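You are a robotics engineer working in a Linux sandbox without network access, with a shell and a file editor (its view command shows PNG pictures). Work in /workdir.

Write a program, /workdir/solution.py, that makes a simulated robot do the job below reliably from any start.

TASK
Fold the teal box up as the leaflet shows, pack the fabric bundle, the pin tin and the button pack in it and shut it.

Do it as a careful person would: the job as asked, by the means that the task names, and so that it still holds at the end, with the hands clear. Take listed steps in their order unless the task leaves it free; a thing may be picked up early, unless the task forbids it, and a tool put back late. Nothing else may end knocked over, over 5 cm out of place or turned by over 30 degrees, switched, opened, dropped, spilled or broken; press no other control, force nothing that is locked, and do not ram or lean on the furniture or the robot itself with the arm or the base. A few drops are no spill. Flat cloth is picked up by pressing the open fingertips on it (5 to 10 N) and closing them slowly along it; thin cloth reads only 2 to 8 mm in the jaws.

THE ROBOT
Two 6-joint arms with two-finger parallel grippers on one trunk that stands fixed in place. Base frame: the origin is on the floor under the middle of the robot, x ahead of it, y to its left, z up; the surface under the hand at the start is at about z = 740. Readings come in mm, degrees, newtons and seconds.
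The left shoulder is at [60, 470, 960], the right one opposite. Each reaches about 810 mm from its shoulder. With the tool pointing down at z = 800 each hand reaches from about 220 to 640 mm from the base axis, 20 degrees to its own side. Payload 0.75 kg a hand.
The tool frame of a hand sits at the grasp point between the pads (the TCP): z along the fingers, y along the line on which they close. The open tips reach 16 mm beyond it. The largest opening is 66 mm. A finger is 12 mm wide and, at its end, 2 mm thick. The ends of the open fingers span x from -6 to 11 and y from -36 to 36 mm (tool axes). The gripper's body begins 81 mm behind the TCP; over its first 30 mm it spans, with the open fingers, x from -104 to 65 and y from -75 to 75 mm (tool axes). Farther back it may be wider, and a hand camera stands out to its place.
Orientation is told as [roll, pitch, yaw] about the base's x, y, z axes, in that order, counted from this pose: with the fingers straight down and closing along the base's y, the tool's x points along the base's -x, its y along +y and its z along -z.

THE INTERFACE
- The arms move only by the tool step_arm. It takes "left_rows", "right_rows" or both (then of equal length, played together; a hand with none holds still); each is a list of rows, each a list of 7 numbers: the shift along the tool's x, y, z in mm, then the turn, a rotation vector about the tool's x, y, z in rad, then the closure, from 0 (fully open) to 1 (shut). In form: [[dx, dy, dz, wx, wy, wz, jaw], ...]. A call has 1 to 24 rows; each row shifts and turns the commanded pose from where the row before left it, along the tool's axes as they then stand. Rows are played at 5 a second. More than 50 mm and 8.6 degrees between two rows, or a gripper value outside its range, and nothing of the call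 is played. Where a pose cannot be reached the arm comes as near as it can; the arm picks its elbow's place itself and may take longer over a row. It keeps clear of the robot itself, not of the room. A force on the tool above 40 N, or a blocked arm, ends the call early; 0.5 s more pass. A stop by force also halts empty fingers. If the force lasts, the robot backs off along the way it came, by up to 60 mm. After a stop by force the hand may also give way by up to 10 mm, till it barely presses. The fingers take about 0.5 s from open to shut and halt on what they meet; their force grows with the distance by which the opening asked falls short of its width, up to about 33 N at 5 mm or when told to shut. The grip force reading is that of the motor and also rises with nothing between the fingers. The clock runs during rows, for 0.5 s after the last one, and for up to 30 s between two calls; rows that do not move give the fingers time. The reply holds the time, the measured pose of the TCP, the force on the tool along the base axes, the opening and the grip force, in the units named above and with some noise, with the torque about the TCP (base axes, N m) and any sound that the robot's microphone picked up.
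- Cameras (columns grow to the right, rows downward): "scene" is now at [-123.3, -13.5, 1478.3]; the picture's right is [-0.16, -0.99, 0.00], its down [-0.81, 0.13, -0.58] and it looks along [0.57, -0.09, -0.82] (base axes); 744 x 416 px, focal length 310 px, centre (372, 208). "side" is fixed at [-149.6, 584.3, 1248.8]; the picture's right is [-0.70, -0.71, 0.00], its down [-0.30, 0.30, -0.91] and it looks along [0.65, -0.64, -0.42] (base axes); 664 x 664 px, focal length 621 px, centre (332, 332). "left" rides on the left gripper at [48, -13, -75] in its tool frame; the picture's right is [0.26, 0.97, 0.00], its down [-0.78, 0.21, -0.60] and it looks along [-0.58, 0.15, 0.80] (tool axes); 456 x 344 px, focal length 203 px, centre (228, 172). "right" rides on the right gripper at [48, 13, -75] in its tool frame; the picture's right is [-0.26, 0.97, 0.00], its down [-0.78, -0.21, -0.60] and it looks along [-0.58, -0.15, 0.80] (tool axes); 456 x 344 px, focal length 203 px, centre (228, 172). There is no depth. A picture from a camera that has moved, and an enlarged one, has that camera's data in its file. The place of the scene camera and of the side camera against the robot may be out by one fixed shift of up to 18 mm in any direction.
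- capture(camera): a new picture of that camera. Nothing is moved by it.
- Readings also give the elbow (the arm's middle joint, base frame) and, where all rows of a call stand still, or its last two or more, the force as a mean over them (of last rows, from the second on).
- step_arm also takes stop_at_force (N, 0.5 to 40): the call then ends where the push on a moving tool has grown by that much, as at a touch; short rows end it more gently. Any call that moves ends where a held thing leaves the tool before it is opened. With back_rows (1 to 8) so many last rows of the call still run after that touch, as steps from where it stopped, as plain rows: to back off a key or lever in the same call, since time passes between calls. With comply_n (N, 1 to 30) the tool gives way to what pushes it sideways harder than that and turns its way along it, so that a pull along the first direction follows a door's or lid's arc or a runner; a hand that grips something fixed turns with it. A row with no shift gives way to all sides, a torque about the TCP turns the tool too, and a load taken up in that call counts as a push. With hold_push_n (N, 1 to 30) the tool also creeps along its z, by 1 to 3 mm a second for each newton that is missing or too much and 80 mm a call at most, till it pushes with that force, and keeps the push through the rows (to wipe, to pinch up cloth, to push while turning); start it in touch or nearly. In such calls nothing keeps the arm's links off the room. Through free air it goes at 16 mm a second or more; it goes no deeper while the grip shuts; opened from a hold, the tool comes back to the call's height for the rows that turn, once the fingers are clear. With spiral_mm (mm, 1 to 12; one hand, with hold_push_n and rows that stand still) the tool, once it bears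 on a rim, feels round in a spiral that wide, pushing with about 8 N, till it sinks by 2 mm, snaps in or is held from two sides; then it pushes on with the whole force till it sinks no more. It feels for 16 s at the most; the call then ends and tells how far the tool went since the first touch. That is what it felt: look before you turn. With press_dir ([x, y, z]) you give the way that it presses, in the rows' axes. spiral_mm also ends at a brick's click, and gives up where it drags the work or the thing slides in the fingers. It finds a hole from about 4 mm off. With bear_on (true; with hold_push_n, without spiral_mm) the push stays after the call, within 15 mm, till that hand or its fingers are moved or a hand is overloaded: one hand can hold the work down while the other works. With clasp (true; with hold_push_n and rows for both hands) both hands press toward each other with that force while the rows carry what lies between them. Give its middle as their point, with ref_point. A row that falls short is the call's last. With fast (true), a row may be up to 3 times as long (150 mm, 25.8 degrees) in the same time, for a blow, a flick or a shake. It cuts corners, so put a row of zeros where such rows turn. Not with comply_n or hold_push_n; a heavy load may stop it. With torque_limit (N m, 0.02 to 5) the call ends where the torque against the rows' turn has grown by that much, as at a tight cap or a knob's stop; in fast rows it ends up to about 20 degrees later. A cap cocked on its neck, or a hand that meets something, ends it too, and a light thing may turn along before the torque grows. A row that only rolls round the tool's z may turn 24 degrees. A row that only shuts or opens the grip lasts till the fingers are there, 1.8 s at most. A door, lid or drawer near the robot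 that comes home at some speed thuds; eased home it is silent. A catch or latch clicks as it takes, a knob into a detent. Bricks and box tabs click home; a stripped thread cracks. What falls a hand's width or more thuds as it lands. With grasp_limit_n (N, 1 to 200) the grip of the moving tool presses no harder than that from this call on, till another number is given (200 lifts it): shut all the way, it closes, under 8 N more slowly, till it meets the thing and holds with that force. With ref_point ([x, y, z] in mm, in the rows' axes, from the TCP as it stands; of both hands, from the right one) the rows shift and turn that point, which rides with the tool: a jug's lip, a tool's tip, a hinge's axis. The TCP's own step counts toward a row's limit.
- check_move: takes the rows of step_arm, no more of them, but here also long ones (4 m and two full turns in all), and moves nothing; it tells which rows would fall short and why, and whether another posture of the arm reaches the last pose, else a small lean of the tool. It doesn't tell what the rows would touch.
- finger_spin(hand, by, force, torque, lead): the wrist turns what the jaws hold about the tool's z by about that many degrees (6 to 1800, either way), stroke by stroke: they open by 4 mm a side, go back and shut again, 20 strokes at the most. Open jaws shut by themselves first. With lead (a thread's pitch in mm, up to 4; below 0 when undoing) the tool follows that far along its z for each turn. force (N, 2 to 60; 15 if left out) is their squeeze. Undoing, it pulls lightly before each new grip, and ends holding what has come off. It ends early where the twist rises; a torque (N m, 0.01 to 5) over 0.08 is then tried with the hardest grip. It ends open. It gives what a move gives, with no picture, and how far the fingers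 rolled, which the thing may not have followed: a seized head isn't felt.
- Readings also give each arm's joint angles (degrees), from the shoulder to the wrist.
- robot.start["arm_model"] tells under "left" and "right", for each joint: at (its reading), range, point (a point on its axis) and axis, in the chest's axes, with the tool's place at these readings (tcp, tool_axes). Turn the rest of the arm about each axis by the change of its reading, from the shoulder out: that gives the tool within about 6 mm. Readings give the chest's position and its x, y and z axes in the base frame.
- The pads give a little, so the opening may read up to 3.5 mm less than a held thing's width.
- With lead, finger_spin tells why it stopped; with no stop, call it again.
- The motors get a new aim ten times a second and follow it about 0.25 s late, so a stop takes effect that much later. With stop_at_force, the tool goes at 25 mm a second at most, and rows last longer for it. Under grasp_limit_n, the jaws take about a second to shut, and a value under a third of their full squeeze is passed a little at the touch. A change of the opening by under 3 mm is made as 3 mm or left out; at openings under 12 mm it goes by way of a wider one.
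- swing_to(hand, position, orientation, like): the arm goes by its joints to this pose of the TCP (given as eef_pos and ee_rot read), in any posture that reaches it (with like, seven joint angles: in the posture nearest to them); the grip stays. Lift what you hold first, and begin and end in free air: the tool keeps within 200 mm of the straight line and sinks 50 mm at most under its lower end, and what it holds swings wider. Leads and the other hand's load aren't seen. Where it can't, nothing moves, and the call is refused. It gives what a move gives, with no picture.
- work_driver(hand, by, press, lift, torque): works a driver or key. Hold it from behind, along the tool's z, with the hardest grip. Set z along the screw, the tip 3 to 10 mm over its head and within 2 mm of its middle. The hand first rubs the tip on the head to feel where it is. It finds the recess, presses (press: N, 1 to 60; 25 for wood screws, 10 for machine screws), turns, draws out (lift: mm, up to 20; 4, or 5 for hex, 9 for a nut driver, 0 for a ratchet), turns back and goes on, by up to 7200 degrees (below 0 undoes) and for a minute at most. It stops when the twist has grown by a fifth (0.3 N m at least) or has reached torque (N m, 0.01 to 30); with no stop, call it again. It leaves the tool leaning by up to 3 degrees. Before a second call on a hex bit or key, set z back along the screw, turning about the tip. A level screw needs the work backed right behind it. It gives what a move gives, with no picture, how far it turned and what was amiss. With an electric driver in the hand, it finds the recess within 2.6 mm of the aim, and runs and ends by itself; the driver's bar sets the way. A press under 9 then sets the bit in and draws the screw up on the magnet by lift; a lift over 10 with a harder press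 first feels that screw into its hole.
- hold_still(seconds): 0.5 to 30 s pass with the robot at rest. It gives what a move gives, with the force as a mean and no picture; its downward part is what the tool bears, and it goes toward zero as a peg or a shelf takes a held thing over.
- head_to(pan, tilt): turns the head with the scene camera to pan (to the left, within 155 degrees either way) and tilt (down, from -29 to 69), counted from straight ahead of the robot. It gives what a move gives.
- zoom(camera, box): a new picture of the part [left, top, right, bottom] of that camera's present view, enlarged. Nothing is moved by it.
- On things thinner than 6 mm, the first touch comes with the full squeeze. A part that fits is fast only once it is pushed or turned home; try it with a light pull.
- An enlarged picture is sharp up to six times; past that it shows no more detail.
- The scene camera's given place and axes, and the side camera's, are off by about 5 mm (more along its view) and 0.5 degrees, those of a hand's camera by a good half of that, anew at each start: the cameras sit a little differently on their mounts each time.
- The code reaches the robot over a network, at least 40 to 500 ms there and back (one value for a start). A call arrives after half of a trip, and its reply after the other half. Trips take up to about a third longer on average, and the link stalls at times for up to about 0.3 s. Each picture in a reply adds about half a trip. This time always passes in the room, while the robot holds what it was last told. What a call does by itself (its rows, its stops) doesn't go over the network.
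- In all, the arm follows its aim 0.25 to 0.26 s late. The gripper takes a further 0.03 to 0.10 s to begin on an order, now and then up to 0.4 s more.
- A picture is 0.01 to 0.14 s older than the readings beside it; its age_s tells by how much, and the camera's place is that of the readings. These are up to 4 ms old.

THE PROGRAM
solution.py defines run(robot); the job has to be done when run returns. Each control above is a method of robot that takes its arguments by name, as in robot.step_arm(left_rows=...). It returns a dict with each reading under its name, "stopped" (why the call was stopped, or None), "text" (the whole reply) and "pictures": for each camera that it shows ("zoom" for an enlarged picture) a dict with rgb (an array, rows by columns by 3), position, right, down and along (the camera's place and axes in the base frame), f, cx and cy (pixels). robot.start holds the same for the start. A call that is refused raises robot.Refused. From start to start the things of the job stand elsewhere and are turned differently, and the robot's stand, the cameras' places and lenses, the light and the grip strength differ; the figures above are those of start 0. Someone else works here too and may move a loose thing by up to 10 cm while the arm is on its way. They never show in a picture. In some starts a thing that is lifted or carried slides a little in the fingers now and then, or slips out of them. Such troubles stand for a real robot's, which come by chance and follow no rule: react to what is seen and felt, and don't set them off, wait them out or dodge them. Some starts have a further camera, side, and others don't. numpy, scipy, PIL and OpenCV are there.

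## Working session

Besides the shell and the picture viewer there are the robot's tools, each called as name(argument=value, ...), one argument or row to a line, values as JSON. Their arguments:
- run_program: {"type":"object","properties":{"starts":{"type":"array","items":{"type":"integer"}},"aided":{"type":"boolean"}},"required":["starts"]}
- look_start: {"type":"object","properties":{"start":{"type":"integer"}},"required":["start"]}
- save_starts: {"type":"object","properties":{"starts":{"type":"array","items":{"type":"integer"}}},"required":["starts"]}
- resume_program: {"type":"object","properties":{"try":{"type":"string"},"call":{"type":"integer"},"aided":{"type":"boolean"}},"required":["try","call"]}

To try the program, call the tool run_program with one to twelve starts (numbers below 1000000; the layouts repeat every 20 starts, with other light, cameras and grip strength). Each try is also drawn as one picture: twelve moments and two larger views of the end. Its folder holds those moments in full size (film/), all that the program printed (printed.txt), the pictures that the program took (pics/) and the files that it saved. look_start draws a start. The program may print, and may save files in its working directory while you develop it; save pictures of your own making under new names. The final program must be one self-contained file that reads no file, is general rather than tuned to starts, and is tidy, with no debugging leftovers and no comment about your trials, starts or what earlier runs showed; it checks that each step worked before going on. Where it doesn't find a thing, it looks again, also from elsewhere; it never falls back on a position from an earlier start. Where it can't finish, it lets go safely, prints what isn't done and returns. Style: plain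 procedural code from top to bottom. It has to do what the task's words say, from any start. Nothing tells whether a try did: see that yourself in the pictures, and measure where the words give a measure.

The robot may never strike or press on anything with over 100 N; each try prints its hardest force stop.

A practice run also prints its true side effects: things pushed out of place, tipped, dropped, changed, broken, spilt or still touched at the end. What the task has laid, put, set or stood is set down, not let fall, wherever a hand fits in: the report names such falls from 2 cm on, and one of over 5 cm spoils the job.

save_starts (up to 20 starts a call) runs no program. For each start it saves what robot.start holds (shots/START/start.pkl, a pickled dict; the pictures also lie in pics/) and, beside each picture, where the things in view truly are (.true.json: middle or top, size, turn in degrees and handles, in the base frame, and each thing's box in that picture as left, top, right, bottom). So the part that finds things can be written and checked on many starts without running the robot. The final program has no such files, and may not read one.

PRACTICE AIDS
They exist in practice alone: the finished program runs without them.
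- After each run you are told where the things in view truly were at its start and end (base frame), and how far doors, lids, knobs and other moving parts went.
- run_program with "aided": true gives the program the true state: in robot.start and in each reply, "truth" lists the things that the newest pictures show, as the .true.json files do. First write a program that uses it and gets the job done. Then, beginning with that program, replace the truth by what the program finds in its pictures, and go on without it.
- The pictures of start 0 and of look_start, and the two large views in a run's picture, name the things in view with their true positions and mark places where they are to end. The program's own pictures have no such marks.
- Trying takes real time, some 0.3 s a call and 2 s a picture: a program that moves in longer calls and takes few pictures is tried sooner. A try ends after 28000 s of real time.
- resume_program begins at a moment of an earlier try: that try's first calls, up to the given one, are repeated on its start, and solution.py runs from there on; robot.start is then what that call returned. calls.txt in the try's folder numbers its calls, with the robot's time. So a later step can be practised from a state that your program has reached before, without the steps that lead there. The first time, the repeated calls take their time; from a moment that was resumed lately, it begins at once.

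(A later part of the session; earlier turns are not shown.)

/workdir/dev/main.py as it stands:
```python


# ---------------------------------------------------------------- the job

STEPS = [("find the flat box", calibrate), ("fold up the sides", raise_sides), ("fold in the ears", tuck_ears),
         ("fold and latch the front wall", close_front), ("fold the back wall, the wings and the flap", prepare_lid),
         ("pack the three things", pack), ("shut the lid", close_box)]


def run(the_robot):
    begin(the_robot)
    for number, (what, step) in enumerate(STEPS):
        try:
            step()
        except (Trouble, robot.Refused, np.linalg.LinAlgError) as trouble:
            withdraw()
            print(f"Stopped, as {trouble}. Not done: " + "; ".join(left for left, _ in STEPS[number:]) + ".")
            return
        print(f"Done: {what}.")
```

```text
truly, parts that move: teal box right front ear turns from 90 (shut) to 0 (open) degrees: -0 at the start, -24.2 to 146.7 on the way, 89.6 at the end; teal box right side turns from 90 (shut) to 0 (open) degrees: -0 at the start, -0 to 144.9 on the way, 89 at the end; teal box front wall turns from 90 (shut) to 0 (open) degrees: -0 at the start, -0 to 90.6 on the way, 89.4 at the end; teal box wall top turns from 90 (shut) to 0 (open) degrees: -0 at the start, -0.1 to 96.1 on the way, 86.9 at the end; teal box inner wall turns from 90 (shut) to 0 (open) degrees: -0 at the start, -0 to 107.4 on the way, 92.3 at the end; teal box left front ear turns from 90 (shut) to 0 (open) degrees: -0 at the start, -2 to 139.7 on the way, 89.6 at the end; teal box right back ear turns from 90 (shut) to 0 (open) degrees: 0 at the start, -24.2 to 141.3 on the way, 89.4 at the end; teal box back wall turns from 90 (shut) to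 0 (open) degrees: -0 at the start, -2 to 90.5 on the way, 87.5 at the end
A step failed and is taken up again: the button pack is no longer under the fingers
end 605 box [397, 35, 741] y-176 t0 RFE=90 LFE=90 FW=89 WT=87 IW=92 L=92 LF=88 RW=91 LW=91

start 103: the program ran to its end; ended at 1111 s after 595 calls; force stops 1, the hardest at 40 N; side effects: none; picture: runs/073_start103/film.png
truly, at the start (base frame, mm): teal box middle [370.0, -107.0, 741.0], turned -163.0 degrees; fabric bundle middle [359.0, 262.0, 749.0], turned -89.0 degrees; teal box inside top [371.0, -109.0, 743.0], turned -163.0 degrees; pin tin middle [476.0, 234.0, 749.0], turned -4.0 degrees; button pack middle [497.0, 337.0, 749.0], turned 134.0 degrees; teal box right front ear middle [235.0, -31.0, 741.0], turned to -0.0 degrees (shut 90.0, open 0.0); teal box front wall middle [337.0, 0.0, 741.0], turned to -0.0 degrees (shut 90.0, open 0.0); teal box right side middle [268.0, -139.0, 741.0], turned to -0.0 degrees (shut 90.0, open 0.0); teal box wall top middle [329.0, 28.0, 741.0], turned to -0.0 degrees (shut 90.0, open 0.0); teal box inner wall middle [320.0, 55.0, 741.0], turned to -0.0 degrees (shut 90.0, open 0.0); teal box left front ear middle [439.0, 32.0, 741.0], turned to -0.0 degrees (shut 90.0, open 0.0); teal box left side middle [473.0, -76.0, 741.0], turned to -0.0 degrees (shut 90.0, open 0.0); teal box right back ear middle [301.0, -245.0, 741.0], turned to 0.0 degrees (shut 90.0, open 0.0); teal box back wall middle [403.0, -214.0, 741.0], turned to -0.0 degrees (shut 90.0, open 0.0); teal box left back ear middle [505.0, -182.0, 741.0], turned to 0.0 degrees (shut 90.0, open 0.0); teal box right lid wing middle [343.0, -348.0, 741.0], turned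 to 0.0 degrees (shut 90.0, open 0.0)
truly, at the end (base frame, mm): teal box middle [402.0, 28.0, 741.0], turned -177.0 degrees; fabric bundle middle [400.0, -5.0, 752.0], turned 3.0 degrees; teal box inside top [402.0, 26.0, 743.0], turned -177.0 degrees; pin tin middle [425.0, 55.0, 752.0], turned -51.0 degrees; button pack middle [366.0, 54.0, 752.0], turned -176.0 degrees; folded yellow t-shirt middle [368.0, -653.0, 771.0], turned -89.0 degrees; folded yellow t-shirt middle [366.0, -650.0, 750.0], turned -91.0 degrees; teal box wall top middle [397.0, 111.0, 793.0], turned to 80.8 degrees (shut 90.0, open 0.0); teal box front wall middle [397.0, 115.0, 767.0], turned to 89.5 degrees (shut 90.0, open 0.0); teal box inner wall middle [397.0, 107.0, 768.0], turned to 98.3 degrees (shut 90.0, open 0.0); teal box right front ear middle [345.0, 108.0, 767.0], turned to 89.6 degrees (shut 90.0, open 0.0); teal box left front ear middle [449.0, 114.0, 767.0], turned to 89.6 degrees (shut 90.0, open 0.0); teal box lid flap middle [397.0, 104.0, 765.0], turned to 88.3 degrees (shut 90.0, open 0.0); thread cone middle [645.0, 615.0, 771.0], turned -90.0 degrees; teal box lid middle [402.0, 23.0, 789.0], turned to 92.0 degrees (shut 90.0, open 0.0); teal box right lid wing middle [327.0, 21.0, 769.0], turned to 94.4 degrees (shut 90.0, open 0.0)
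truly, parts that move: teal box right front ear turns from 90 (shut) to 0 (open) degrees: -0 at the start, -21.7 to 145.1 on the way, 89.6 at the end; teal box front wall turns from 90 (shut) to 0 (open) degrees: -0 at the start, -0 to 90.5 on the way, 89.5 at the end; teal box right side turns from 90 (shut) to 0 (open) degrees: -0 at the start, -0 to 143.9 on the way, 88.7 at the end; teal box wall top turns from 90 (shut) to 0 (open) degrees: -0 at the start, -0.1 to 96.7 on the way, 80.8 at the end; teal box inner wall turns from 90 (shut) to 0 (open) degrees: -0 at the start, -0 to 109.5 on the way, 98.3 at the end; teal box left front ear turns from 90 (shut) to 0 (open) degrees: -0 at the start, -3.3 to 142.9 on the way, 89.6 at the end; teal box left side turns from 90 (shut) to 0 (open) degrees: -0 at the start, -0 to 136.1 on the way, 88.7 at the end; teal box right back ear turns from 90 (shut) to 0 (open) degrees: 0 at the start, -21.6 to 140.9 on the way, 89.8 at the end
A step failed and is taken up again: stopped in row 14 (right hand): the force on the tool passed its limit at 40 N (the readings are from after the stop); the commanded pose is now the measured one
A step failed and is taken up again: the far wing hasn't turned with the fingers
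end 595 box [402, 28, 741] y-177 t0 RFE=90 LFE=90 FW=90 WT=81 IW=98 L=92 LF=88 RW=94

start 104: the program ran to its end; ended at 1029 s after 554 calls; force stops 0; side effects: none; picture: runs/073_start104/film.png
truly, at the start (base frame, mm): teal box middle [463.0, -91.0, 741.0], turned -167.0 degrees; fabric bundle middle [265.0, 226.0, 749.0], turned -151.0 degrees; teal box inside top [463.0, -93.0, 743.0], turned -167.0 degrees; pin tin middle [370.0, 362.0, 749.0], turned -96.0 degrees; button pack middle [470.0, 261.0, 749.0], turned -87.0 degrees; teal box right front ear middle [333.0, -6.0, 741.0], turned to -0.0 degrees (shut 90.0, open 0.0); teal box right side middle [359.0, -116.0, 741.0], turned to -0.0 degrees (shut 90.0, open 0.0); teal box front wall middle [437.0, 18.0, 741.0], turned to -0.0 degrees (shut 90.0, open 0.0); teal box wall top middle [431.0, 46.0, 741.0], turned to -0.0 degrees (shut 90.0, open 0.0); teal box inner wall middle [424.0, 74.0, 741.0], turned to -0.0 degrees (shut 90.0, open 0.0); teal box right back ear middle [384.0, -225.0, 741.0], turned to 0.0 degrees (shut 90.0, open 0.0); teal box left front ear middle [541.0, 43.0, 741.0], turned to -0.0 degrees (shut 90.0, open 0.0); teal box back wall middle [489.0, -201.0, 741.0], turned to -0.0 degrees (shut 90.0, open 0.0); teal box left side middle [567.0, -67.0, 741.0], turned to -0.0 degrees (shut 90.0, open 0.0); teal box left back ear middle [593.0, -176.0, 741.0], turned to 0.0 degrees (shut 90.0, open 0.0); teal box right lid wing middle [420.0, -330.0, 741.0], turned to 0.0 degrees (shut 90.0, open 0.0)
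truly, at the end (base frame, mm): teal box middle [400.0, 37.0, 741.0], turned -179.0 degrees; fabric bundle middle [397.0, 7.0, 752.0], turned 1.0 degrees; teal box inside top [400.0, 36.0, 743.0], turned -179.0 degrees; pin tin middle [425.0, 65.0, 752.0], turned -170.0 degrees; button pack middle [364.0, 67.0, 752.0], turned 2.0 degrees; folded yellow t-shirt middle [368.0, -653.0, 771.0], turned -89.0 degrees; folded yellow t-shirt middle [366.0, -650.0, 750.0], turned -91.0 degrees; teal box wall top middle [398.0, 121.0, 793.0], turned to 78.9 degrees (shut 90.0, open 0.0); teal box front wall middle [398.0, 124.0, 767.0], turned to 89.6 degrees (shut 90.0, open 0.0); teal box right front ear middle [346.0, 120.0, 767.0], turned to 89.6 degrees (shut 90.0, open 0.0); teal box lid flap middle [398.0, 112.0, 775.0], turned to 88.2 degrees (shut 90.0, open 0.0); teal box inner wall middle [398.0, 117.0, 769.0], turned to 100.2 degrees (shut 90.0, open 0.0); teal box left front ear middle [451.0, 122.0, 767.0], turned to 89.6 degrees (shut 90.0, open 0.0); thread cone middle [645.0, 615.0, 771.0], turned -90.0 degrees; teal box lid middle [400.0, 30.0, 794.0], turned to 91.3 degrees (shut 90.0, open 0.0); teal box right lid wing middle [323.0, 32.0, 775.0], turned to 91.6 degrees (shut 90.0, open 0.0)
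truly, parts that move: teal box right front ear turns from 90 (shut) to 0 (open) degrees: -0 at the start, -21.2 to 147 on the way, 89.6 at the end; teal box right side turns from 90 (shut) to 0 (open) degrees: -0 at the start, -0 to 143.8 on the way, 88.7 at the end; teal box front wall turns from 90 (shut) to 0 (open) degrees: -0 at the start, -0 to 90.6 on the way, 89.6 at the end; teal box wall top turns from 90 (shut) to 0 (open) degrees: -0 at the start, -0.1 to 93.7 on the way, 78.9 at the end; teal box inner wall turns from 90 (shut) to 0 (open) degrees: -0 at the start, -0 to 107.5 on the way, 100.2 at the end; teal box right back ear turns from 90 (shut) to 0 (open) degrees: 0 at the start, -21.1 to 144 on the way, 89.4 at the end; teal box left front ear turns from 90 (shut) to 0 (open) degrees: -0 at the start, -6.7 to 143.3 on the way, 89.6 at the end; teal box back wall turns from 90 (shut) to 0 (open) degrees: -0 at the start, -2.1 to 90.5 on the way, 87.4 at the end
end 554 box [400, 37, 741] y-179 t0 RFE=90 LFE=90 FW=90 WT=79 IW=100 L=91 LF=88 RW=92

start 105: the program ran to its end; ended at 1136 s after 643 calls; force stops 0; side effects: none; picture: runs/073_start105/film.png
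truly, at the start (base frame, mm): teal box middle [451.0, -65.0, 741.0], turned -179.0 degrees; fabric bundle middle [325.0, 285.0, 749.0], turned -36.0 degrees; teal box inside top [451.0, -67.0, 743.0], turned -179.0 degrees; pin tin middle [316.0, 384.0, 749.0], turned -123.0 degrees; button pack middle [514.0, 348.0, 749.0], turned -106.0 degrees; teal box right front ear middle [343.0, 47.0, 741.0], turned to -0.0 degrees (shut 90.0, open 0.0); teal box right side middle [344.0, -66.0, 741.0], turned to -0.0 degrees (shut 90.0, open 0.0); teal box front wall middle [450.0, 47.0, 741.0], turned to -0.0 degrees (shut 90.0, open 0.0); teal box wall top middle [450.0, 76.0, 741.0], turned to -0.0 degrees (shut 90.0, open 0.0); teal box right back ear middle [345.0, -178.0, 741.0], turned to 0.0 degrees (shut 90.0, open 0.0); teal box inner wall middle [449.0, 105.0, 741.0], turned to -0.0 degrees (shut 90.0, open 0.0); teal box back wall middle [452.0, -177.0, 741.0], turned to -0.0 degrees (shut 90.0, open 0.0); teal box left front ear middle [557.0, 49.0, 741.0], turned to -0.0 degrees (shut 90.0, open 0.0); teal box left side middle [558.0, -64.0, 741.0], turned to -0.0 degrees (shut 90.0, open 0.0); teal box right lid wing middle [356.0, -288.0, 741.0], turned to 0.0 degrees (shut 90.0, open 0.0); teal box left back ear middle [559.0, -176.0, 741.0], turned to 0.0 degrees (shut 90.0, open 0.0)
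truly, at the end (base frame, mm): teal box middle [403.0, 38.0, 741.0], turned -177.0 degrees; fabric bundle middle [404.0, 7.0, 752.0], turned -176.0 degrees; teal box inside top [403.0, 36.0, 743.0], turned -177.0 degrees; pin tin middle [427.0, 65.0, 752.0], turned 157.0 degrees; button pack middle [365.0, 65.0, 752.0], turned -177.0 degrees; folded yellow t-shirt middle [368.0, -603.0, 771.0], turned -89.0 degrees; folded yellow t-shirt middle [366.0, -600.0, 750.0], turned -91.0 degrees; teal box wall top middle [398.0, 121.0, 793.0], turned to 83.7 degrees (shut 90.0, open 0.0); teal box front wall middle [398.0, 124.0, 767.0], turned to 89.5 degrees (shut 90.0, open 0.0); teal box right front ear middle [346.0, 118.0, 767.0], turned to 89.6 degrees (shut 90.0, open 0.0); teal box inner wall middle [398.0, 117.0, 768.0], turned to 95.4 degrees (shut 90.0, open 0.0); teal box lid flap middle [399.0, 113.0, 770.0], turned to 86.9 degrees (shut 90.0, open 0.0); teal box left front ear middle [450.0, 124.0, 767.0], turned to 89.6 degrees (shut 90.0, open 0.0); teal box lid middle [403.0, 30.0, 792.0], turned to 92.8 degrees (shut 90.0, open 0.0); teal box right side middle [321.0, 33.0, 767.0], turned to 89.6 degrees (shut 90.0, open 0.0); teal box right lid wing middle [327.0, 29.0, 772.0], turned to 93.9 degrees (shut 90.0, open 0.0)
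truly, parts that move: teal box right front ear turns from 90 (shut) to 0 (open) degrees: -0 at the start, -19.9 to 143.3 on the way, 89.6 at the end; teal box right side turns from 90 (shut) to 0 (open) degrees: -0 at the start, -0 to 143.3 on the way, 89.6 at the end; teal box front wall turns from 90 (shut) to 0 (open) degrees: -0 at the start, -0.1 to 90.6 on the way, 89.5 at the end; teal box wall top turns from 90 (shut) to 0 (open) degrees: -0 at the start, -0.1 to 96.1 on the way, 83.7 at the end; teal box right back ear turns from 90 (shut) to 0 (open) degrees: 0 at the start, -19.8 to 142.3 on the way, 89.4 at the end; teal box inner wall turns from 90 (shut) to 0 (open) degrees: -0 at the start, -0 to 109.7 on the way, 95.4 at the end; teal box back wall turns from 90 (shut) to 0 (open) degrees: -0 at the start, -2.1 to 90.5 on the way, 87.5 at the end; teal box left front ear turns from 90 (shut) to 0 (open) degrees: -0 at the start, -4.3 to 142.8 on the way, 89.6 at the end
A step failed and is taken up again: the fabric bundle is no longer under the fingers
end 643 box [403, 38, 741] y-177 t0 RS=90 RFE=90 LFE=90 FW=90 WT=84 IW=95 L=93 LF=87 RW=94

start 106: the program ran to its end; ended at 970 s after 554 calls; force stops 0; side effects: none; picture: runs/073_start106/film.png
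truly, at the start (base frame, mm): teal box middle [403.0, -74.0, 741.0], turned -171.0 degrees; fabric bundle middle [332.0, 257.0, 749.0], turned -170.0 degrees; teal box inside top [403.0, -76.0, 743.0], turned -171.0 degrees; pin tin middle [535.0, 265.0, 749.0], turned -1.0 degrees; button pack middle [460.0, 232.0, 749.0], turned -98.0 degrees; teal box right side middle [297.0, -91.0, 741.0], turned to -0.0 degrees (shut 90.0, open 0.0); teal box right back ear middle [315.0, -201.0, 741.0], turned to 0.0 degrees (shut 90.0, open 0.0); teal box back wall middle [421.0, -185.0, 741.0], turned to -0.0 degrees (shut 90.0, open 0.0); teal box right front ear middle [279.0, 20.0, 741.0], turned to -0.0 degrees (shut 90.0, open 0.0); teal box front wall middle [385.0, 37.0, 741.0], turned to -0.0 degrees (shut 90.0, open 0.0); teal box left side middle [508.0, -57.0, 741.0], turned to -0.0 degrees (shut 90.0, open 0.0); teal box wall top middle [380.0, 65.0, 741.0], turned to -0.0 degrees (shut 90.0, open 0.0); teal box inner wall middle [376.0, 94.0, 741.0], turned to -0.0 degrees (shut 90.0, open 0.0); teal box left back ear middle [526.0, -167.0, 741.0], turned to 0.0 degrees (shut 90.0, open 0.0); teal box right lid wing middle [342.0, -309.0, 741.0], turned to 0.0 degrees (shut 90.0, open 0.0); teal box lid middle [438.0, -290.0, 741.0], turned to 0.0 degrees (shut 90.0, open 0.0)
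truly, at the end (base frame, mm): teal box middle [401.0, 44.0, 741.0], turned -177.0 degrees; fabric bundle middle [402.0, 11.0, 752.0], turned -177.0 degrees; teal box inside top [401.0, 43.0, 743.0], turned -177.0 degrees; pin tin middle [427.0, 71.0, 752.0], turned -59.0 degrees; button pack middle [364.0, 73.0, 752.0], turned 3.0 degrees; folded yellow t-shirt middle [368.0, -653.0, 771.0], turned -89.0 degrees; folded yellow t-shirt middle [366.0, -650.0, 750.0], turned -91.0 degrees; teal box wall top middle [396.0, 128.0, 793.0], turned to 82.6 degrees (shut 90.0, open 0.0); teal box front wall middle [396.0, 131.0, 767.0], turned to 89.5 degrees (shut 90.0, open 0.0); teal box lid flap middle [397.0, 119.0, 775.0], turned to 88.1 degrees (shut 90.0, open 0.0); teal box inner wall middle [396.0, 124.0, 768.0], turned to 96.5 degrees (shut 90.0, open 0.0); teal box right front ear middle [344.0, 125.0, 767.0], turned to 89.6 degrees (shut 90.0, open 0.0); teal box left front ear middle [449.0, 130.0, 767.0], turned to 89.6 degrees (shut 90.0, open 0.0); teal box lid middle [401.0, 37.0, 794.0], turned to 91.4 degrees (shut 90.0, open 0.0); thread cone middle [645.0, 615.0, 771.0], turned -90.0 degrees; teal box right lid wing middle [323.0, 37.0, 774.0], turned to 88.4 degrees (shut 90.0, open 0.0)
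truly, parts that move: teal box right side turns from 90 (shut) to 0 (open) degrees: -0 at the start, -0 to 144 on the way, 88.9 at the end; teal box right back ear turns from 90 (shut) to 0 (open) degrees: 0 at the start, -21.8 to 145.7 on the way, 89.4 at the end; teal box back wall turns from 90 (shut) to 0 (open) degrees: -0 at the start, -2 to 90.5 on the way, 87.4 at the end; teal box right front ear turns from 90 (shut) to 0 (open) degrees: -0 at the start, -21.8 to 145.8 on the way, 89.6 at the end; teal box front wall turns from 90 (shut) to 0 (open) degrees: -0 at the start, -0 to 90.6 on the way, 89.5 at the end; teal box left side turns from 90 (shut) to 0 (open) degrees: -0 at the start, -0 to 134.3 on the way, 88.8 at the end; teal box wall top turns from 90 (shut) to 0 (open) degrees: -0 at the start, -0 to 95.2 on the way, 82.6 at the end; teal box inner wall turns from 90 (shut) to 0 (open) degrees: -0 at the start, -0 to 107.1 on the way, 96.5 at the end
end 554 box [401, 44, 741] y-177 t0 RFE=90 LFE=90 FW=90 WT=83 IW=96 L=91 LF=88 RW=88
```

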